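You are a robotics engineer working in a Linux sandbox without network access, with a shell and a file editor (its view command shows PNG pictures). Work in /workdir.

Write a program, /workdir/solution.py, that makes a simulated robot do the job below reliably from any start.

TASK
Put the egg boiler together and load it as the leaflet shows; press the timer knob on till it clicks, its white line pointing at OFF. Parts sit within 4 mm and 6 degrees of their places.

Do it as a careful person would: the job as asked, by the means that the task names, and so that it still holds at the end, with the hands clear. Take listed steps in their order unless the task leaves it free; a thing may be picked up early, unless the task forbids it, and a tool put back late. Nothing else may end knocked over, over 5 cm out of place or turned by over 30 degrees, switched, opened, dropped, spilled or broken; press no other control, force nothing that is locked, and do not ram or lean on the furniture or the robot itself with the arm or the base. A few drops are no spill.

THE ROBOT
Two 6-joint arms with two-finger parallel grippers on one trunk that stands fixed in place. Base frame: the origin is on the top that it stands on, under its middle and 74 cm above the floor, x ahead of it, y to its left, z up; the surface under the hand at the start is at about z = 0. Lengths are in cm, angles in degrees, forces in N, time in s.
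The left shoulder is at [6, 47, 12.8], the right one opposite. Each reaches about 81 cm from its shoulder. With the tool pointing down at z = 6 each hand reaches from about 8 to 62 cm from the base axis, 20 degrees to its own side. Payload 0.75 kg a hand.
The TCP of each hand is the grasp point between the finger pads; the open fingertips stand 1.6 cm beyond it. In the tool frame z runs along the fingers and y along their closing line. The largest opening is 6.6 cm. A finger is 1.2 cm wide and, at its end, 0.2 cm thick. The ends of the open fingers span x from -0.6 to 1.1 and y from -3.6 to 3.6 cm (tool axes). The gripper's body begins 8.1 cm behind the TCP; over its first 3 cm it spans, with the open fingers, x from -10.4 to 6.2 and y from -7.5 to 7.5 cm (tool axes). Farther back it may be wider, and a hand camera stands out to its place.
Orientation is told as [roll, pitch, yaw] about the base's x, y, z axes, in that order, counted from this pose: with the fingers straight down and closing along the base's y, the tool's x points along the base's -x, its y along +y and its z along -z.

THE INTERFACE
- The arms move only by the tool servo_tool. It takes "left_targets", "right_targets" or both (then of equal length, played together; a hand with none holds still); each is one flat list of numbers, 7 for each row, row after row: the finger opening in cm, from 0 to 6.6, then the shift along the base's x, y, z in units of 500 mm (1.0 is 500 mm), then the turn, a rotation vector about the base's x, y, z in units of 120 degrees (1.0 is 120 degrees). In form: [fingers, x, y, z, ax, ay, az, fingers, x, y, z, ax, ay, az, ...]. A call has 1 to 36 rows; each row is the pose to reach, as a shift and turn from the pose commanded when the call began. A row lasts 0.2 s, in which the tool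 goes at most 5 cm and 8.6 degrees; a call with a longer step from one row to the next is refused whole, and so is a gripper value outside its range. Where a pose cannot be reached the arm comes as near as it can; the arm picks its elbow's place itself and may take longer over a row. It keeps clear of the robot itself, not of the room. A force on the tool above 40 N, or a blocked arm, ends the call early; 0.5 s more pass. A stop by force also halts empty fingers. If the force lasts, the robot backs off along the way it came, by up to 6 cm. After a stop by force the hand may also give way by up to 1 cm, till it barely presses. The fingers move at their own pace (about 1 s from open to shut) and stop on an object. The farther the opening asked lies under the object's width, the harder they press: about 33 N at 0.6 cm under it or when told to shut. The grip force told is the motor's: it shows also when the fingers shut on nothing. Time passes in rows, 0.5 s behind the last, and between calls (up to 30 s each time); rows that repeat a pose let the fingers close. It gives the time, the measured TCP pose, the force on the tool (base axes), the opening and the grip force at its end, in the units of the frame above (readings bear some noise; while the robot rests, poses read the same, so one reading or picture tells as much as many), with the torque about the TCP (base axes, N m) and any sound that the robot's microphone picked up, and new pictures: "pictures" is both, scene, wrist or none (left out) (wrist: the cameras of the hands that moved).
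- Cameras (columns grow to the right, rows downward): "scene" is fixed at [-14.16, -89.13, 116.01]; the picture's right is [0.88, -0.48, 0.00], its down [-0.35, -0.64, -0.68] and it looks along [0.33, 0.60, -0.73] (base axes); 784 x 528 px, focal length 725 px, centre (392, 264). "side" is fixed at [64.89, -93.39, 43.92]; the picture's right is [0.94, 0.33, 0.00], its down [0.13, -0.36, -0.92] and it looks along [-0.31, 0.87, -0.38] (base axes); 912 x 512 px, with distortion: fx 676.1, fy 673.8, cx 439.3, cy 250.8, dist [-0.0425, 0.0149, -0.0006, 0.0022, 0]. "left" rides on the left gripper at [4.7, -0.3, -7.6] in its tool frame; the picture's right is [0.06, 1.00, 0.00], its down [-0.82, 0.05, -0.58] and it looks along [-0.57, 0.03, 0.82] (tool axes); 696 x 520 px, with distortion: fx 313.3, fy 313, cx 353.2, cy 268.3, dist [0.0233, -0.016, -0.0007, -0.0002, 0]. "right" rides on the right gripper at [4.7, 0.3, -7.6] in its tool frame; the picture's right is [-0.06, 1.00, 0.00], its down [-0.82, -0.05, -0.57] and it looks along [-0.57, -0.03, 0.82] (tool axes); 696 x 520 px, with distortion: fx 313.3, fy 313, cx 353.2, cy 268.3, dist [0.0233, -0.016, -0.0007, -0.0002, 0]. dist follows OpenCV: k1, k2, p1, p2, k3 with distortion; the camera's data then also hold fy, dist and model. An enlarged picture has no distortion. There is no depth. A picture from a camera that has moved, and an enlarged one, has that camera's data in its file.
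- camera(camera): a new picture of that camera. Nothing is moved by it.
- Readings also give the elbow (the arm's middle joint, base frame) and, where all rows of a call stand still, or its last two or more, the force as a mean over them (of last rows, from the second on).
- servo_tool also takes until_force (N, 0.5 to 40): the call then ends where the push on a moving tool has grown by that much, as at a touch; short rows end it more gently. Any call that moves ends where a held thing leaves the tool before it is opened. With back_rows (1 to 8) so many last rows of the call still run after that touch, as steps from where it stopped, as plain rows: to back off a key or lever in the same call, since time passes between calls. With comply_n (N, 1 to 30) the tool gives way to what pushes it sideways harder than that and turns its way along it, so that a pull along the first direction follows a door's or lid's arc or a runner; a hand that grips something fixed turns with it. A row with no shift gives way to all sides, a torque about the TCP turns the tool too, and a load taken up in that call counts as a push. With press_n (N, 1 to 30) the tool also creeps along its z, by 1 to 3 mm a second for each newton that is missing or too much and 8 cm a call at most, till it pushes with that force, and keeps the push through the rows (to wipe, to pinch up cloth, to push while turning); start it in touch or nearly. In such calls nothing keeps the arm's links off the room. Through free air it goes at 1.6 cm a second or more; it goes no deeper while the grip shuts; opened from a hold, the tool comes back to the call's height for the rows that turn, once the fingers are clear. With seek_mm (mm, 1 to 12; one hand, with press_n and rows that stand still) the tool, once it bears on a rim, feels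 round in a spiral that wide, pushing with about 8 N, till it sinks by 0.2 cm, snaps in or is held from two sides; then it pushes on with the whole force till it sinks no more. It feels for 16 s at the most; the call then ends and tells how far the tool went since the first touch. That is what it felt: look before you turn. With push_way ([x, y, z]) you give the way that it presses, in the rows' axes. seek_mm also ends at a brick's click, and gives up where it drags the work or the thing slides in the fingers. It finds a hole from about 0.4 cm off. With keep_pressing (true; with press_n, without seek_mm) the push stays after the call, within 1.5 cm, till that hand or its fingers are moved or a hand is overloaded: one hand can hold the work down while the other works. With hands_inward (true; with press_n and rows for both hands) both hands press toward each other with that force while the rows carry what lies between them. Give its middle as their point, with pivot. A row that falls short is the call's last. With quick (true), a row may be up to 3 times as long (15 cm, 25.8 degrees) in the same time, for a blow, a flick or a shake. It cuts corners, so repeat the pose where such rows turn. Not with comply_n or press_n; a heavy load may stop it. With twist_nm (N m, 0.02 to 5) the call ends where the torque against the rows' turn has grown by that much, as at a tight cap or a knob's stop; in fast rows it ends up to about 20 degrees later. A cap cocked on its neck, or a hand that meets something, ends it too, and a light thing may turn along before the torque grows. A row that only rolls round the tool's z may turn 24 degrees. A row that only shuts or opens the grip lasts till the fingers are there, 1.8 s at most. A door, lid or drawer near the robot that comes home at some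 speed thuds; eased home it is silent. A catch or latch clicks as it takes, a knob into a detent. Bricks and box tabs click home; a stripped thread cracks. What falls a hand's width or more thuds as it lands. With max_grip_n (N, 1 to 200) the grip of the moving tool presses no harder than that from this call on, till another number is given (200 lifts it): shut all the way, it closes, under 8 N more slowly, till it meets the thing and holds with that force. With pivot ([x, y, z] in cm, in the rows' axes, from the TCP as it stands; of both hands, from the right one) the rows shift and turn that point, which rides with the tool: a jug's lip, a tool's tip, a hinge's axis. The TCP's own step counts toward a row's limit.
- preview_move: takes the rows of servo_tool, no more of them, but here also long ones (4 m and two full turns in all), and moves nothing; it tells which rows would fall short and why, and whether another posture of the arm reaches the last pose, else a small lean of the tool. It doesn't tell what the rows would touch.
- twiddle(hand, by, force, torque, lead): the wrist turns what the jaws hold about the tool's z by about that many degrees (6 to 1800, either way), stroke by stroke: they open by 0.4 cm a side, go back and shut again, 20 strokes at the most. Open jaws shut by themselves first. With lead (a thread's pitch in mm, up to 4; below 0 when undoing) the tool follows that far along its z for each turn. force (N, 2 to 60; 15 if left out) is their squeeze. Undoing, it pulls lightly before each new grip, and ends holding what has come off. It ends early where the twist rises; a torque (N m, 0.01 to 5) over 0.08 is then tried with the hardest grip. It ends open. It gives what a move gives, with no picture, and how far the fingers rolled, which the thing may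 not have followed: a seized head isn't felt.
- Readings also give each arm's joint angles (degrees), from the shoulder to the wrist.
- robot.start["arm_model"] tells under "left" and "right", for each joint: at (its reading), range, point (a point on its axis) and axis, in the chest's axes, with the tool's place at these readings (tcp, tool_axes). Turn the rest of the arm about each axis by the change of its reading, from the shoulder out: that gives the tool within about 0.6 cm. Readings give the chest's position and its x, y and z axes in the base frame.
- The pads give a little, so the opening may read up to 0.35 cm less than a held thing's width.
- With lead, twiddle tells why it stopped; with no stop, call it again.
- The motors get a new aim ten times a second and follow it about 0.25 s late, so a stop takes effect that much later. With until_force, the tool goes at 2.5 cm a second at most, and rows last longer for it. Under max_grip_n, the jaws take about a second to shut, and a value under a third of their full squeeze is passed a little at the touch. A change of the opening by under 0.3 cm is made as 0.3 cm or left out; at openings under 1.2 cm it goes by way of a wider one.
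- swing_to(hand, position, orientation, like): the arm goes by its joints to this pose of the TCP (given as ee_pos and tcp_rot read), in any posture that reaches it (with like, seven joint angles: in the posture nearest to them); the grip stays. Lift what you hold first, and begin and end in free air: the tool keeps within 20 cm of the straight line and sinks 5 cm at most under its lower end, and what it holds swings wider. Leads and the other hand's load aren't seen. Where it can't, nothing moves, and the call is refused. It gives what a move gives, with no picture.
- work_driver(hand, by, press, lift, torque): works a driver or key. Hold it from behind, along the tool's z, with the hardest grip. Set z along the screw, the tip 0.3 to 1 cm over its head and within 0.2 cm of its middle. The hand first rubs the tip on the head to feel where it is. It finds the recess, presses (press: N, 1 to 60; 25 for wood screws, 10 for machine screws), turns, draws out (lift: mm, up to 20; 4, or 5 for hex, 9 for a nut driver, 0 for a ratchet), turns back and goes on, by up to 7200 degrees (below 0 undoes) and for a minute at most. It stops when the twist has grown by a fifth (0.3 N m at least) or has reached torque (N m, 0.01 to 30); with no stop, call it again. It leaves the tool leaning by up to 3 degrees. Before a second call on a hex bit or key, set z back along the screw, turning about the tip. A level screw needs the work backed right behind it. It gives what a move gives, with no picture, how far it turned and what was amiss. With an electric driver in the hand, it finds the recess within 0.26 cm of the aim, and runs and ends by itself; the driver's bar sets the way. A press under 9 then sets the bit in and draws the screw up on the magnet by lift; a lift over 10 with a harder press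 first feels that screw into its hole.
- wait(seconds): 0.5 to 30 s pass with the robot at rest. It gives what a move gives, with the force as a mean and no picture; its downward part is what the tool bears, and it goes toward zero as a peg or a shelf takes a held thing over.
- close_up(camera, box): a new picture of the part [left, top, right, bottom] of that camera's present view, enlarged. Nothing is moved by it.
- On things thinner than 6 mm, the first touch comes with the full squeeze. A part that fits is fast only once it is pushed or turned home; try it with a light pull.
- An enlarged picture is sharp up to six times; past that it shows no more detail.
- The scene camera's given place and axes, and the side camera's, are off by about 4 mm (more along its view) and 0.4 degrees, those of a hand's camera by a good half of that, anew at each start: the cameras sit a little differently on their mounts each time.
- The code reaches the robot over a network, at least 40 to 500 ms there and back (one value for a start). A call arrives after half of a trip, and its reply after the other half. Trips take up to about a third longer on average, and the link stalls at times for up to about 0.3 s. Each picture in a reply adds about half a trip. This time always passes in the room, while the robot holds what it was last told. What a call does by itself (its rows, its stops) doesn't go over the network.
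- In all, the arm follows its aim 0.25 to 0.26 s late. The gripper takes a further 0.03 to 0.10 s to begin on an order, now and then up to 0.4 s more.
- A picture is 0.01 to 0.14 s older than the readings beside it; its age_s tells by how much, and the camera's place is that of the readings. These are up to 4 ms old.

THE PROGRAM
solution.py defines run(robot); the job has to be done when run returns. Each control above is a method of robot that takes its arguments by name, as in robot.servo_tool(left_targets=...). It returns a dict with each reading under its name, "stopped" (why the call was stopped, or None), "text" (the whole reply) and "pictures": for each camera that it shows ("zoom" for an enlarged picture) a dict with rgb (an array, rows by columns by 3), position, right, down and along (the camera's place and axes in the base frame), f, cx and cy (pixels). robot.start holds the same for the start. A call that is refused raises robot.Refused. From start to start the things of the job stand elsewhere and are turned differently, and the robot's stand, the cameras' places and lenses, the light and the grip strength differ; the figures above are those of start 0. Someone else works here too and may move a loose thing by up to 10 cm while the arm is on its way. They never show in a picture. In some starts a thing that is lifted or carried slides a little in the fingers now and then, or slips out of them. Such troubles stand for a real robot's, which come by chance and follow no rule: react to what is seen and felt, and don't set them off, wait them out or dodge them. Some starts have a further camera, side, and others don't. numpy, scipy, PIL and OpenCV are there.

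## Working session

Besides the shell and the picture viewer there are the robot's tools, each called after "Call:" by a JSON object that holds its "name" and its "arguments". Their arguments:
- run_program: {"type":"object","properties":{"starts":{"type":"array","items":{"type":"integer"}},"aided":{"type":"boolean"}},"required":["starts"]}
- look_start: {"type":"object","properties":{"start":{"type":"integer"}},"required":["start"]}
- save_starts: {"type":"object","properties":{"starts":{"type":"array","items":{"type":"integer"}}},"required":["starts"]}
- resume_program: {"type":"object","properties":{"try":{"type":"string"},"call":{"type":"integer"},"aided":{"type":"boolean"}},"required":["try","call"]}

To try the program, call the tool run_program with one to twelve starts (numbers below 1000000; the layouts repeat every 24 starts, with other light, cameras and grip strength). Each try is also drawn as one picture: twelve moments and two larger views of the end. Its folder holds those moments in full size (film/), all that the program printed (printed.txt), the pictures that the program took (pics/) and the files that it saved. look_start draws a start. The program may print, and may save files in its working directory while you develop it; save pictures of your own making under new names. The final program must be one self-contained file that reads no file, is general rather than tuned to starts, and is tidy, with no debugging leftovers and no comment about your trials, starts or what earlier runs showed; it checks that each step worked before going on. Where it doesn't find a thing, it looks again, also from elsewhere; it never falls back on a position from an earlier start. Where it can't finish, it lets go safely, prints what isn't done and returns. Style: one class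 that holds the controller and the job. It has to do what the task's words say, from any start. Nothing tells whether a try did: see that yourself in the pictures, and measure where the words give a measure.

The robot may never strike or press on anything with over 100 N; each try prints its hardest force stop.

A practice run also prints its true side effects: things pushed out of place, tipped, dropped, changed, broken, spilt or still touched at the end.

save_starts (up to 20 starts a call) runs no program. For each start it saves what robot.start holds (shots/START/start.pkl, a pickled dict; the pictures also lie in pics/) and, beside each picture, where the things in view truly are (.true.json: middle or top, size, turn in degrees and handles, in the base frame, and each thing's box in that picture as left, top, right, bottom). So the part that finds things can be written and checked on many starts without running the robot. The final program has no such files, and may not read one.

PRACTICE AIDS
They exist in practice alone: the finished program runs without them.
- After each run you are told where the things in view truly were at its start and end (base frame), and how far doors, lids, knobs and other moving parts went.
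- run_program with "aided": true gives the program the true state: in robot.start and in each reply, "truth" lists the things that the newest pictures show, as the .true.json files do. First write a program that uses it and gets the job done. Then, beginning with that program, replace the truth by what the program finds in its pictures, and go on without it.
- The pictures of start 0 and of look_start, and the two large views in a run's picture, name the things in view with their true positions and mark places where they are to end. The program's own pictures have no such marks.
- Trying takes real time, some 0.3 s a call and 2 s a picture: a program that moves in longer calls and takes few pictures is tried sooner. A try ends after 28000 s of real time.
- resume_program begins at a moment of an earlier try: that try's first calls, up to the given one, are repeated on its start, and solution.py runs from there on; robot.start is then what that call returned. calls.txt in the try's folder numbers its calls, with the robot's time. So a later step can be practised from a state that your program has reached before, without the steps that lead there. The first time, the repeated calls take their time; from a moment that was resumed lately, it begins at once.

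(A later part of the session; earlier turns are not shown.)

```bash
cd /workdir && sed -n 860,1200p core.py
```

```text
        return self.solve(hand, poses)

    def viewpoint(self, hand, target, span, slant=0., swing=0.):
        """The tool pose that shows the target from `span` away in the part of the picture that the
        fingers leave free, as near as may be to this slant from upright and swing from the arm's heading."""
        heading = np.arctan2(*(target - self.shoulder[hand])[1::-1])
        slants, swings = (a.ravel() for a in np.meshgrid(np.arange(0, 76, 5) * DEG, np.arange(-90, 91, 15) * DEG))
        poses = (rigid(target) @ about(2, heading + swings) @ about(1, np.pi - slants) @ along(2, -span)
                 @ about(1, 15 * DEG) @ rigid(-self.local[hand + " camera"][:3, 3]))
        cost = self.strain(hand, poses) + 3 * np.abs(slants - slant) + np.abs(swings - swing)
        return poses[cost.argmin()]

    def clearance(self, points, ignore=()):
        """The distance from points to the nearest thing that stands on the table, up to 3 cm."""
        x, y, z = np.moveaxis(points, -1, 0)
        gap = np.minimum(3, np.maximum(.8 * (55.5 + .72 * z - x), np.abs(y) - 30))  # the leaflet's room
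        gap = np.minimum(gap, np.hypot(x, y) - 7)  # the trunk
        for shoulder in self.shoulder.values():
            span = norm(points[..., :2] - shoulder[:2])
            gap = np.minimum(gap, np.minimum(span - 4.5, np.maximum(span - 6.6, z - 8.2)))
        for name in self.known():
            model = SHAPES[kind_of(name)]
            if name not in ignore and not self.carried(name):
                near = norm(points - self.middle(name)) < model["radius"] + 3
                if near.any():
                    local, own = moved(inv(self.pose(name)), points[near]), 3
                    for body in model["solids"]:
                        if body["kind"] != "mark":
                            own = (np.maximum(own, -distance(body, local)) if body["kind"] == "hole"
                                   else np.minimum(own, distance(body, local)))
                    gap[near] = np.minimum(gap[near], own)
        return gap

    def room(self, poses, opening, ignore=()):
        """The gripper's clearance at these tool poses. Only its fingertips may come near the boards."""
        cloud = gripper_cloud(opening)
        points = moved(poses, cloud)
        floor = np.interp(cloud[:, 2], (-3, 0, 1.6), (2.4, .3, -.5))
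        return np.minimum(self.clearance(points, ignore), points[..., 2] - floor).min(-1)

    def held(self, hand):
        return next((name for name in self.known() if self.parent[name] == hand), None)

    def raised(self, hand, poses, lifts):
        """Joint readings for these poses when lifted, drawn in as far as the arm's reach needs."""
        poses = along(2, lifts) @ poses
        wrist = moved(poses, np.array([[0, 0, -self.links[2]]]))[:, 0] - self.shoulder[hand]
        return np.clip(self.solve(hand, rigid(-wrist * np.maximum(1 - 58 / norm(wrist), 0)[:, None]) @ poses),
                       *self.limits.T)

    def foot_gap(self, hand, poses):
        """How far the gripper stays, as the arm reads it, from the zone round its foot that the robot keeps out of."""
        points = moved(self.chain(hand, self.solve(hand, poses))[-1], gripper_cloud(6.6))
        return norm(np.maximum(np.abs(points - self.shoulder[hand] * (1, 1, 0)) - (3.2, 2.4, 3.9), 0)).min(-1) - 8.3

    def berth(self, hand, poses):
        """The clearance of the gripper and its load at these poses, and the height of their lowest point."""
        load = self.held(hand)
        other = moved(self.pose(other_of(hand)), np.array([(0, 0, -4), (-2, 0, -11), (0, 0, -20)]))
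        opening = GRIPS[kind_of(load)].width if load else self.opening[hand]
        points = moved(poses, gripper_cloud(opening))
        gaps = np.minimum(self.room(poses, opening), self.foot_gap(hand, poses) + 1)
        if load:
            carried = moved(poses @ self.local[load], SHAPES[kind_of(load)]["hull"])
            points, gaps = np.hstack([points, carried]), np.minimum(gaps, self.clearance(carried).min(1))
        return np.minimum(gaps, norm(points[:, ::5, None] - other).min((1, 2)) - 8), points[..., 2].min(1)

    def tool_poses(self, hand, readings):
        return self.chain(hand, readings + self.offset[hand])[-1] @ self.local[hand]

    def low_way(self, hand, T):
        """Joint waypoints that go round things rather than over them, low over the table where there is room."""
        shift = (T - self.pose(hand))[:3, 3]
        line = self.tool_poses(hand, np.linspace(self.joints[hand], self.solve(hand, T), int(norm(shift) / 3.5) + 2))
        sides, heights = (a.reshape(-1, 1) for a in np.meshgrid(np.arange(-18, 19, 3), (3.8, 6, 8.5, 11, 13.5)))
        offsets = sides * unit(np.cross(shift, (0, 0, 1))) + heights * (0, 0, 1)
        stations = [rigid(offsets - (0, 0, lowest)) @ middle for middle, lowest in zip(line, self.berth(hand, line)[1])]
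        trails, totals = line[None, :1], np.zeros(1)
        for poses in stations[1:] + [T[None]]:
            steps = totals + (norm(poses[:, None, :3, 3] - trails[:, -1, :3, 3]) / 5.5) ** 4
            gaps, lowest = self.berth(hand, poses)
            totals = steps.min(1) + self.strain(hand, poses) + 5 * np.maximum(2.8 - gaps, 0) ** 2 + 2 * (lowest > 4)
            trails = np.concatenate([trails[steps.argmin(1)], poses[:, None]], axis=1)
        return np.clip(self.solve(hand, trails[0]), *self.limits.T)

    def ways(self, hand, T):
        """Yields joint waypoints to a pose, the lowest first, with the clearance and the height to keep between
        their ends. What a fall would break or upset is carried low; all else passes over whatever may have been
        moved unseen."""
        if kind_of(self.held(hand) or "") in ("egg", "knob"):
            yield self.low_way(hand, T), 1.5, 3
        for lifts in sorted(((a, b) for a in (0, 3, 7, 12, 20) for b in (0, 3, 7, 12, 20)), key=sum):
            raised = self.raised(hand, np.array([self.pose(hand), T]), lifts)[np.array(lifts) > 0]
            yield np.array([self.joints[hand], *raised, self.solve(hand, T)]), 2, 11

    def way(self, hand, T):
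        """The first of the ways that clears everything, or else the one that comes nearest to that."""
        best = -np.inf, None
        for waypoints, margin, height in self.ways(hand, T):
            poses = self.tool_poses(hand, np.r_[waypoints[:1], self.paced(hand, waypoints, 1.5)])
            (gaps, lowest), from_ends = self.berth(hand, poses), poses[:, None, :3, 3] - poses[[0, -1], :3, 3]
            wanted = np.minimum(margin, (np.minimum(gaps[[0, -1]], 1) - .2 + .25 * norm(from_ends)).min(1))
            floor = np.minimum(height, (lowest[[0, -1]] - .5 + .5 * norm(from_ends[..., :2])).min(1))
            spare = min((gaps - wanted).min(), (lowest - floor).min() / 4)
            if spare > best[0] + .05:
                best = spare, waypoints
            if spare >= 0:
                break
        return best[1]

    def drive(self, hand, waypoints, pace, rest=1):
        through = self.follow(hand, self.paced(hand, waypoints, pace), rest)
        if self.reading["stopped"]:
            raise Setback(f"the {hand} arm was stopped: {self.reading['stopped']}")
        return through

    def travel(self, hand, T, pace=4):
        """Go to a pose by the joints; an arm that falls short on the way sets out again from there."""
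        for _ in range(3):
            if self.drive(hand, self.way(hand, T), pace, 2):
                break

    def glide(self, hand, T, tolerance=.12, tries=5, pace=1.2):
        """Go a short way straight to a pose, and correct what is left until the tool is within the tolerance.
        Gives up, with False, where the tool comes to bear on something."""
        if self.miss(hand, T) > 7:
            raise Setback(f"the {hand} hand is not where it should be")
        for _ in range(tries):
            if self.miss(hand, T) > tolerance:
                self.drive(hand, self.straight(hand, self.pose(hand), T), pace)
                if self.reading[hand + "_force"][2] > 11 and self.pose(hand)[2, 3] > T[2, 3] + .1:
                    return False
        return True

    def miss(self, hand, T):
        """How far the fingers, or the middle of what they hold, are from where they would be at T."""
        load, now = self.held(hand), self.pose(hand)
        point = self.local[load][:, 3] if load else np.array([0, 0, 1, 1])
        return max(norm(((now - T) @ point)[:3] * (1, 1, .6)), 3 * norm(turn_of(inv(T) @ now)))

    def fingers(self, hand, opening, force=200):
        self.opening[hand] = opening
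        self.follow(hand, [self.joints[hand]], rest=2, max_grip_n=force)
        return self.reading[hand + "_gripper_width"]

    def park(self, hand):
        side = np.sign(self.shoulder[hand][1])
        T = rigid(self.shoulder[hand] + (20, -4 * side, 15)) @ about(2, -.2 * side) @ about(1, np.pi)
        if self.miss(hand, T) > 3:
            self.travel(hand, T)

    # ------------------------------------------------------------ planning

    def places(self, name):
        """The free places for the part. The one that it is at comes first, then the farthest from the
        arm, which would be hard to fill later."""
        support, places = SEATS[kind_of(name)]
        at = {n: self.pose(n)[:3, 3] for n in self.known() if kind_of(n) == kind_of(name)}
        side = np.sign(sum(point[1] for n, point in at.items() if n not in self.done))
        shoulder = self.shoulder["left" if side > 0 else "right"]
        return sorted((p for p in moved(self.pose(support), np.array(places, float))
                       if all(norm(p - point) > 2 for n, point in at.items() if n != name)),
                      key=lambda p: (norm(p - at.get(name, 0)) > 2, -norm(p - shoulder)))

    def drift(self, kind, place):
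        """How far the play of the parts under it has carried a place aside."""
        base = self.pose("base")
        offsets = moved(inv(base), place[None])[:, :2] - np.array(SEATS[kind][1])[:, :2]
        return base[:3, :2] @ offsets[norm(offsets).argmin()]

    def seats(self, name, place):
        """The poses in which the part may end at that place."""
        turns = SHAPES[kind_of(name)]["turns"] or 36
        poses = self.pose("base") @ about(2, np.arange(turns) * 2 * np.pi / turns)
        poses[:, :3, 3] = place
        return poses

    def forecourt(self, name):
        """Free spots before the base, where both hands reach a small part."""
        spots = self.pose("base")[:3, 3] + [(-18, 0, 0), (-18, 4, 0), (-18, -4, 0)]
        return spots[self.clearance(spots + (0, 0, 1.5), [name]) > 2.5]

    def stops(self, name):
        """Poses in which the part can be set down to be gripped anew: an egg leaning in a hole of its
        rack, the knob turned round where it stands or before the base."""
        T, turns = self.pose(name), about(2, np.arange(0, 360, 20) * DEG)
        if kind_of(name) == "egg":
            leans = DEG * np.array([25, 45, 65, 90])
            leans = leans[(leans < max(lean_of(T) - 15 * DEG, 26 * DEG)) | (lean_of(T) > 75 * DEG)]
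            tilted = along(0, -.5 * np.sin(1.75 * leans)) @ about(1, -leans) @ about(2, -np.arctan2(T[2, 1], T[2, 0]))
            return (rigid(self.places(name))[:, None, None] @ turns[:, None] @ tilted).reshape(-1, 4, 4)
        spots = [T[:3, 3], *(self.forecourt(name) if name == "knob" else ())]
        return (rigid(spots)[:, None] @ turns).reshape(-1, 4, 4)

    def grasps(self, name, T):
        """Tool poses in the frame of a part that rests at T, and how much each is disliked. The fingers close
        on the level; so they may take a lying egg askew or by its ends."""
        grip = GRIPS[kind_of(name)]
        frame = along(2, grip.z - .35 * tipped(name, T))
        if kind_of(name) == "egg" or tipped(name, T):
            frame = inv(T) @ rigid((T @ frame)[:3, 3]) @ about(2, np.arctan2(T[1, 2], T[0, 2]))
        shares = np.linspace(-1, 1, 25)
        swings, leans = np.arange(0, 360, 10) * DEG, shares * (1 + np.abs(shares)) / 2 * grip.lean * DEG
        swing, lean, side = (a.ravel() for a in np.meshgrid(swings, leans, np.unique([grip.r, -grip.r])))
        poses = frame @ about(2, swing) @ along(1, side) @ about(1, np.pi - lean) @ rigid((-.35, 0, grip.reach - 1.6))
        skew = np.abs(poses[:, 2, 1])
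        dislike = 12 * np.minimum(skew, .55) ** 2
        for tried in self.tried:
            apart = norm(turn_of(T @ poses @ inv(tried))) / .4 + norm((T @ poses - tried)[:, :3, 3]) / 4
            dislike += 3 * np.exp(-apart ** 2)
        keep = (skew < .55) | (skew > .93) if kind_of(name) == "egg" else skew < .1
        return poses[keep], dislike[keep]

    def awkwardness(self, hand, poses, above, behind):
        """The cost of gripping or letting go at these poses, and of the ways there from above and behind."""
        ways = sum(self.strain(hand, way, True) for way in (along(2, above) @ poses, poses @ along(2, -behind)))
        lean, skew = lean_of(poses @ about(1, np.pi)), poses[..., 2, 1]
        return self.strain(hand, poses) + .3 * ways + lean ** 2 / 2 + 15 * skew ** 2

    def crowding(self, hand, name, T, opening):
        """The cost of a tool pose's nearness to other things, also on the ways there from behind and from above."""
        key = hand, opening, (T * 50).round().astype(int).tobytes()
        if key not in self.gaps:
            gap = self.foot_gap(hand, T) / 1.3
            if gap > -.1:
                gap = min(gap, self.room(T @ along(2, [0, -2, -5]), opening, [name]).min())
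            if gap > -.1:
                gap = min(gap, self.room(along(2, [0, 1, 2, 3, 4]) @ T, .93 * GRIPS[kind_of(name)].width, [name]).min())
            self.gaps[key] = 4 * max(1 - gap, 0) ** 2 + 15 * max(.1 - gap, 0) if gap > -.1 else np.inf
        return self.gaps[key]

    def plans(self, name, T, goals, hands=HANDS, limit=20):
        """Yields (cost, hand, index of the goal, grasp) that take the part from T to a goal, the best first.
        Without T the part is in the hand already."""
        grip, ready = GRIPS[kind_of(name)], []
        grasps, dislike = (inv(self.local[name])[None], 0) if T is None else self.grasps(name, T)
        places = goals[:, None] @ grasps
        cost = np.array([dislike + self.awkwardness(hand, places, grip.above, 4) for hand in hands])
        if T is not None:  # leave some reach to spare, since a part never lies in the fingers quite as planned
            cost += [self.awkwardness(hand, T @ grasps, 3, 6) + 3 * np.isinf(self.strain(hand, along(2, .7) @ places))
                     for hand in hands]
        for h, goal, grasp in zip(*np.unravel_index(np.argsort(cost, axis=None)[:(cost < limit).sum()], cost.shape)):
            total = cost[h, goal, grasp]
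            while ready and ready[0][0] <= total:
                *best, index = heapq.heappop(ready)
                yield *best, grasps[index]
            if T is not None:
                total += self.crowding(hands[h], name, T @ grasps[grasp], grip.come)
            if total < limit:
                total += self.crowding(hands[h], name, places[goal, grasp], grip.go)
            if total < limit:
                heapq.heappush(ready, (total, hands[h], goal, grasp))
        yield from ((*best, grasps[index]) for *best, index in sorted(ready))

    def deepened(self, name, hand, grasp, goal):
        """The grasp pushed on as far as there is room, so that it still holds if the part slides a little."""
        grip = GRIPS[kind_of(name)]
        depths = np.linspace(0, grip.deeper, 7)
        grasps = grasp @ along(2, depths)
        costs = [max(self.crowding(hand, name, self.pose(name) @ deeper, grip.come),
                     self.crowding(hand, name, goal @ deeper, grip.go)) for deeper in grasps]
        return grasps[np.argmin(costs - 6 * depths)]

    def route(self, name):
        """The next move for the part: (hand, grasp, stop), with no stop where it goes straight to its seat."""
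        seats, stops, self.gaps, weighed = self.seats(name, self.places(name)[0]), self.stops(name), {}, {}
        (least, hand, k, grasp), stop = next(self.plans(name, self.pose(name), seats), (np.inf, None, 0, None)), None
        awkward = least > 4 and not self.fast(name)
        for cost, first_hand, j, first_grasp in self.plans(name, self.pose(name), stops) if awkward else ():
            if cost + 3 > least or np.isfinite(list(weighed.values())).sum() > 7:
                break
            if j not in weighed:
                onward = self.seats(name, stops[j, :3, 3]) if kind_of(name) == "egg" else seats
                weighed[j] = next(self.plans(name, stops[j], onward, limit=14), (np.inf,))[0]
                if cost + weighed[j] + 2 < least:
                    least, hand, grasp, stop = cost + weighed[j] + 2, first_hand, first_grasp, stops[j]
        if not hand:
            raise Setback(f"no grasp brings the {name} to its place")
        return hand, self.deepened(name, hand, grasp, seats[k] if stop is None else stop), stop

    def righting(self, name):
        """The next move for a tipped part, as from `route`. It is turned up so far that it drops onto its next
        face, where it lies or at a roomier spot; failing that it is only brought there."""
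        T, self.gaps = self.pose(name), {}
        roomy = self.forecourt(name) if name == "knob" else self.begun[name][None]
        for spots, turn in ((self.footing(name)[None], 75), (roomy, 75), (roomy, 0)):
            raised = about(1, min(turn * DEG - lean_of(T), 0)) @ about(2, -np.arctan2(T[2, 1], T[2, 0]))
            turns = about(2, np.arange(0, 360, 20) * DEG) @ raised
            stops = resting(name, turns, spots[:, None] + (0, 0, .4)).reshape(-1, 4, 4)
            for _, hand, k, grasp in self.plans(name, T, stops, limit=10):
                return hand, grasp, stops[k]
        raise Setback(f"no grasp stands the {name} up")

    # ------------------------------------------------------------ the job

    def scan(self, camera):
        """Track the loose parts in a whole picture, and search it for those that are missing."""
        view = self.picture(camera)
        for name in sorted(PARTS, key=lambda n: (n not in self.local, "rack" not in n)):
            if name not in self.local:
                if name != "dish" or "base" in self.local:  # the base's bare floor looks like the dish
                    self.discover(view, name)
            elif name in self.known() and not self.parent[name] and self.shown(view, name) > .9:
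                before = self.snapshot()
                seen = self.look(camera, name) if kind_of(name) == "egg" else self.track(view, name)
                if seen == 0 and not self.discover(view, name):
                    self.restore(before)

    def survey(self):
        """Look the table over with both hands, which also calibrates them; each time from other sides."""
        turn, self.surveys = (0, 30, -30)[self.surveys % 3], self.surveys + 1
        for hand in HANDS:
            self.park(hand)
        for hand in HANDS:
            side = np.sign(self.shoulder[hand][1])
            for x, y, slant, swing in ((37, 0, 25, 15), (27, 22, 5, 0), (23, 38, 0, 45), (46, 36, 15, -45),
                                       (44, 16, 25, 0), (50, 2, 35, -45)):
                self.travel(hand, self.viewpoint(hand, np.array([x, y * side, 0]), 38, (slant + abs(turn) / 2) * DEG,
                                                 (swing + turn) * side * DEG))
                if y == 0 and not turn:
                    self.find_fingers(hand)
                self.scan(hand)
            self.park(hand)

    def locate(self, name):
        """Find a part anew: from above its last place and from two sides, then all over the table."""
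        if name in self.known():
            near = self.middle(name)
            hand = min(HANDS, key=lambda h: norm(self.pose(h)[:3, 3] - near) + norm(self.shoulder[h] - near))
            near[2] = min(near[2], 6 * (norm(near[:2] - self.middle("base")[:2]) < 12))
            self.forget(name)
            for slant, swing in ((10, 0), (30, 45), (30, -45)):
                self.travel(hand, self.viewpoint(hand, near, 38, slant * DEG, swing * DEG))
                if self.discover(self.picture(hand), name):
                    return
        self.survey()
        if name not in self.local:
            raise Setback(f"the {name} is nowhere to be seen")

    def watch(self, like, *names):
        """Track parts like this one, and what they are to rest on, with both hands' cameras. Gives for
```

```bash
cd /workdir && sed -n 1200,1503p core.py
```

```text
        """Track parts like this one, and what they are to rest on, with both hands' cameras. Gives for
        each how well the better picture shows it."""
        support = SEATS[kind_of(like)][0]
        seen = dict.fromkeys(("base", support, *names), 0)
        self.unsettle(support, .01 if support == "base" else .06)
        for hand in HANDS:
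            view = self.picture(hand, self.hull(*seen))
            seen = {name: max(best, view and self.track(view, name) or 0) for name, best in seen.items()}
        return seen

    def look_out(self, hand, target, span, slant):
        T = self.viewpoint(hand, target + (0, 0, 2), span, slant * DEG)
        if self.miss(hand, T) > 4:
            self.travel(hand, T)

    def stand_by(self, hand, name, goal):
        """Have the other hand watch the boiler, or keep out of the way if this one's goal is on its side."""
        support, places = SEATS[kind_of(name)]
        middle = moved(self.pose(support), np.array(places, float)).mean(0)
        if (goal[1, 3] - middle[1]) * np.sign(self.shoulder[hand][1]) > -7:
            self.look_out(other_of(hand), middle, 36, 55)
        else:
            self.park(other_of(hand))

    def approach(self, name):
        """Bring a hand before the part, planning anew until a close look bears the plan out."""
        for _ in range(5):
            planned = self.pose(name)
            hand, grasp, stop = self.righting(name) if tipped(name, planned) else self.route(name)
            self.hand = hand
            self.tried.append(planned @ grasp)
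            self.stand_by(hand, name, planned)
            self.travel(hand, planned @ grasp @ along(2, -6))
            self.unsettle(name, .1)
            if not self.look(hand, name):
                self.locate(name)
            elif (norm(turn_of(inv(planned) @ self.pose(name))) < 8 * DEG
                  and norm((planned - self.pose(name))[:3, 3]) < 1.5):
                return hand, grasp, stop
            else:
                self.tried.pop()
        raise Setback(f"the {name} is not seen from close by")

    def gripping(self, hand, name):
        """Whether the fingers stand at the part's width, and not shut on nothing."""
        opening, width = self.reading[hand + "_gripper_width"], GRIPS[kind_of(name)].width
        return max(width - .6, .1) < opening < width + (1.7 if kind_of(name) == "egg" else .6)

    def pick(self, name, hand, grasp):
        """Take the part up with this grasp and learn how it lies in the fingers."""
        grip = GRIPS[kind_of(name)]
        self.opening[hand] = grip.come
        self.begun.setdefault(name, self.footing(name))
        self.glide(hand, self.pose(name) @ grasp @ along(2, -2.5), .25)
        self.unsettle(name, .05)
        if not self.look(hand, name):
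            raise Setback(f"the {name} is not where it was")
        self.glide(hand, self.pose(name) @ grasp)
        if self.miss(hand, self.pose(name) @ grasp) > .5:
            raise Setback(f"the hand does not get to the {name}")
        self.fingers(hand, 0, grip.force)
        if not self.gripping(hand, name):
            raise Setback(f"the fingers missed the {name}")
        tool, T = self.pose(hand), self.pose(name)
        self.source = tool, self.footing(name)[2]
        T = tool @ along(1, -(inv(tool) @ T @ grasp)[1, 3]) @ inv(tool) @ T
        self.put(name, T, hand, (1.5 if name == "knob" else 3) * DEG, .15, grasp[:3, 3])
        self.votes.pop(name, None)
        if not self.fast(name):
            self.glide(hand, along(2, 3) @ self.pose(hand), 1)
        self.look(hand, name)

    def place(self, name, hand, stop):
        """Carry the held part to its seat, or to a stop on the way there, and let go of it."""
        kind, self.gaps = kind_of(name), {}
        grip, support, place = GRIPS[kind], SEATS[kind][0], self.places(name)[0]
        if stop is None:  # the part's own play makes up for some of its place's drift
            goals = self.seats(name, place - self.drift(kind, place) * (0 if kind == "egg" else .4))
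        else:
            goals = stop[None]
        plan = next(self.plans(name, None, along(2, .3) @ goals, [hand]), None)
        if not plan:
            raise Setback(f"the {name} cannot be brought to its place")
        seat, pressed = inv(self.pose(support)) @ goals[plan[2]], name == "knob" and stop is None
        hover, tolerance = (0, .07) if kind in ("egg", "knob") else (.15, .15)

        def aim(height, aside=(0, 0)):
            return rigid((*aside, height)) @ self.pose(support) @ seat @ inv(self.local[name])

        def check():
            """Tells how far the part's highest corner is over its place."""
            self.unsettle(name, .05)
            seen = self.watch(name, name)
            if not seen[name] or not self.gripping(hand, name):
                raise Setback(f"the {name} is not seen in the fingers")
            if not seen["base"] and not seen[support]:
                raise Setback("the boiler is not where it was")
            return (self.hull(name) - moved(self.pose(support) @ seat, SHAPES[kind]["hull"]))[:, 2].max()

        def lower(aside):
            free = self.glide(hand, aim(grip.enters + 1), .3, 1, .6)
            check()
            if not (free and self.glide(hand, aim(grip.enters, aside), .1, 5, .6)):
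                raise Setback(f"something is in the way of the {name}")
            self.glide(hand, aim(max(hover, .1), aside), 0, 1, .6)
            if pressed:
                self.press(hand, aim(0, aside), 7)
            return check() < .45 + hover + .1 * (kind == "egg")

        if not self.fast(name):
            self.travel(hand, aim(grip.above), grip.pace)
            self.stand_by(hand, name, goals[plan[2]])
            check()
            if not any(lower(aside) for aside in PROBES):
                raise Setback(f"the {name} does not go in")
        self.glide(hand, aim(hover), tolerance, 2 if hover else 4, .6)
        self.put(name, self.pose(support) @ seat, support, 2 * DEG, (.2, .2, .1))
        if kind == "egg":
            self.put(name, self.pose(name), support, (.1, .1, .01), .06 if stop is None else .3, (0, 0, -.65))
            self.votes[name] = 6. * (AXES @ self.pose(name)[:3, 2] < .9)
        self.let_go(hand, max(grip.go, self.reading[hand + "_gripper_width"] + .5))

    def press(self, hand, T, force):
        """Push straight down at the pose T with about this force, and ease off again. Each joint is aimed
        as far beyond as its softness needs, so that nothing is pushed sideways."""
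        q = self.solve(hand, T)
        frames = self.chain(hand, q)
        tip = moved(frames[-1], TIP[None])[0]
        levers = np.array([np.cross(F[:3, axis], tip - F[:3, 3])[2] for F, axis in zip(frames, JOINT_AXES)])
        shares = np.r_[np.linspace(0, 1, 7), 1, 1, 1, np.linspace(1, 0, 5)]
        self.follow(hand, q - shares[:, None] * force * levers / self.stiffness)

    def press_home(self):
        """Press on the knob's top with the shut fingers, as upright as the arm can, harder each time till it clicks."""
        top = moved(self.pose("knob"), np.array([[0, 0, 1.8]]))[0]
        leans, rolls = (a.ravel() for a in np.meshgrid(np.arange(0, 41, 4) * DEG, np.arange(0, 360, 15) * DEG))
        choices = []
        for hand in HANDS:
            heading = np.arctan2(*(top - self.shoulder[hand])[1::-1])
            poses = rigid(top) @ about(2, heading) @ about(1, np.pi - leans) @ about(2, rolls) @ rigid(-TIP)
            cost = (self.strain(hand, poses) + self.strain(hand, along(2, 4) @ poses, True) + 5 * leans ** 2
                    + 5 * np.abs(poses[:, 2, 0]) + 8 * np.maximum(1 - self.room(poses, 0, ["knob"]), 0) ** 2)
            choices.append((cost.min() + .3 * (hand != self.hand), hand, inv(self.pose("knob")) @ poses[cost.argmin()]))
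        _, self.hand, touch = min(choices)
        hand = self.hand
        self.stand_by(hand, "knob", self.pose("knob"))
        self.travel(hand, along(2, 4) @ self.pose("knob") @ touch)
        self.watch("knob", "knob")
        T = self.pose("knob") @ touch
        self.fingers(hand, 0)
        for force in (25, 35, 45, 55):
            if not self.clicked:
                self.glide(hand, along(2, .8) @ T, .15)
                self.glide(hand, along(2, .1) @ T, .15, 2, .6)
                self.press(hand, T, force)
        self.glide(hand, along(2, 3) @ T, 1)
        self.opening[hand] = 6.6

    def fast(self, name):
        """Whether this is the knob and has clicked on, so that it may be turned but not lifted."""
        return name == "knob" and self.clicked

    def loose(self, name):
        return name == "knob" and not self.clicked

    def let_go(self, hand, opening):
        self.fingers(hand, min(opening, 6.6))
        self.glide(hand, self.pose(hand) @ along(2, -4), 1, 2)
        self.opening[hand] = 6.6

    def put_back(self, hand):
        """After a setback, set down what is still held where it came from, and draw the hand back."""
        name = self.held(hand)
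        if name and self.gripping(hand, name) and not self.fast(name):
            T, level = self.source
            T = along(2, max(level - moved(T @ self.local[name], SHAPES[kind_of(name)]["hull"])[:, 2].min(), 0)) @ T
            if self.miss(hand, T) > 4:
                self.glide(hand, along(2, 3) @ self.pose(hand), 1, 1)
                self.stand_by(hand, name, T)
                self.travel(hand, along(2, 3) @ T, GRIPS[kind_of(name)].pace)
            with suppress(Setback):
                self.glide(hand, along(2, .2) @ T, .2, 2, .6)
        if name:
            self.put_loose(name, self.pose(name))
        if self.opening[hand] < 6.6:
            self.let_go(hand, GRIPS[kind_of(name)].come if name else self.reading[hand + "_gripper_width"] + 2)

    def move(self, name):
        """Bring the part to its place, or a step nearer to it, and see where it has come to rest."""
        hand, grasp, stop = self.approach(name)
        lay = self.pose(name)
        self.pick(name, hand, grasp)
        if tipped(name, lay):
            self.source = stop @ inv(self.local[name]), 0
            self.put_back(hand)
            return
        self.place(name, hand, stop)
        self.review(name, hand)
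        if self.loose(name) and self.misfit(name) < .8:
            self.press_home()
            self.review(name, self.hand)

    def review(self, name, hand):
        """Look at the boiler and the parts of this kind on it, from further sides if one doesn't show."""
        names = [n for n in self.known() if kind_of(n) == kind_of(name) and self.parent[n]]
        self.done -= set(names)
        for other in names:
            if other != name:
                self.loosen(other, (.03, .03, 0), .01, (0, 0, -.65))
        unseen, target = ["base", *names], np.mean([self.pose(n)[:3, 3] for n in names or ["base"]], 0)
        for span, slant in ((28, 30), (34, 55), (32, 5)):
            if unseen:
                self.look_out(hand, target, span, slant)
                seen = self.watch(name, *names)
                unseen = [n for n in unseen if seen[n] <= (n != "base") * (self.enough(n) + .1)]
        for other in unseen:
            self.locate(other)

    def recover(self, name):
        """After a setback, free the hand and see where the part, the boiler and its top layer are."""
        self.put_back(self.hand)
        if "base" not in self.local:
            self.locate("base")
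        self.locate(name)
        self.review(name, self.hand)
        beneath = self.beneath(kind_of(name))
        if beneath and beneath[-1] != SEATS[kind_of(name)][0]:
            self.done -= set(beneath)
            for other in beneath:
                self.unsettle(other, .3)
            self.review(beneath[-1], self.hand)

    def beneath(self, kind):
        """The parts put in last before this kind, with their rack, while they can still be got at."""
        before = kind_of(PARTS[PARTS.index(parts_of(kind)[0]) - 1])
        covered = any(self.parent.get(name) not in (None, *HANDS) for name in parts_of(kind))
        if before == "base" or covered and kind not in ("egg", "cup"):
            return []
        return [SEATS[before][0]] * (before in ("egg", "cup")) + parts_of(before)

    def misfit(self, name):
        """How far the part is from its place, on what it rests on and on the base, where 1 is the 4 mm
        or 6 degrees that are allowed. A rack's holes count too."""
        if name not in self.known() or self.parent[name] in (None, *HANDS):
            return np.inf
        kind, T, place = kind_of(name), self.pose(name), self.places(name)[0]
        seats = self.seats(name, place)
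        turn = norm(turn_of(inv(T) @ seats)).min() if SHAPES[kind]["turns"] else lean_of(inv(seats[0]) @ T)
        off = self.middle(name) - moved(seats[0], SHAPES[kind]["middle"][None])[0]
        offs = [off] + [off + self.drift(kind, place)] * (kind != "egg")
        if "rack" in name:
            load = name.split()[0]
            offs += [self.drift(load, hole) for hole in moved(T, np.array(SEATS[load][1]))]
        return max(norm(np.array(offs)).max() / .4, turn / (6 * DEG))

    def install(self, kind):
        """Seat all the parts of one kind, and again what has come out of place under them. The margin
        asked for shrinks with each further try. Eggs that lie come first, while there is room to raise them."""
        names, troubled, self.tried, surveys = parts_of(kind), None, [], self.surveys
        while True:
            for other in [] if troubled else self.beneath(kind):
                if self.misfit(other) > (1.3 if other == "ring" else 1) or self.loose(other):
                    self.install(kind_of(other))
                self.done.add(other)
            self.done -= set(names)
            self.done |= {n for n in names if not self.loose(n)
                          and self.misfit(n) < np.interp(self.tries[n], (0, 3, 9), (.55, .85, 1))}
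            left = [n for n in names if n not in self.done]
            if not troubled and not left:
                return
            name = troubled or max(left, key=lambda n: 99 if n not in self.known() else
                                   50 * (lean_of(self.pose(n)) > .3) - norm(self.middle(n) - self.middle("base")))
            self.tries[name] += 1
            if self.tries[name] > 12 or name not in self.known() and self.surveys > surveys + 2:
                self.done.discard(name)
                raise Setback(f"the {name} could not be seated")
            try:
                if troubled or name not in self.known():
                    self.recover(name)
                else:
                    self.move(name)
                troubled = None
            except Exception as setback:
                print(f"Trying again: {setback}.")
                troubled = name

    def assemble(self):
        for kind in SEATS:
            if not any(kind_of(name) == kind for name in self.done):
                self.install(kind)

    def run(self):
        clear_up = [lambda: self.put_back(self.hand), *(partial(self.park, hand) for hand in HANDS)]
        for step in (self.survey, self.assemble, *clear_up):
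            try:
                step()
            except Exception as setback:
                print(f"Stopping: {setback}.")
        left = [name for name in PARTS[1:] if name not in self.done]
        print("Not in place: " + ", ".join(left) + "." if left else "The egg boiler is put together and loaded.")


def run(robot):
    EggBoilerJob(robot).run()
```

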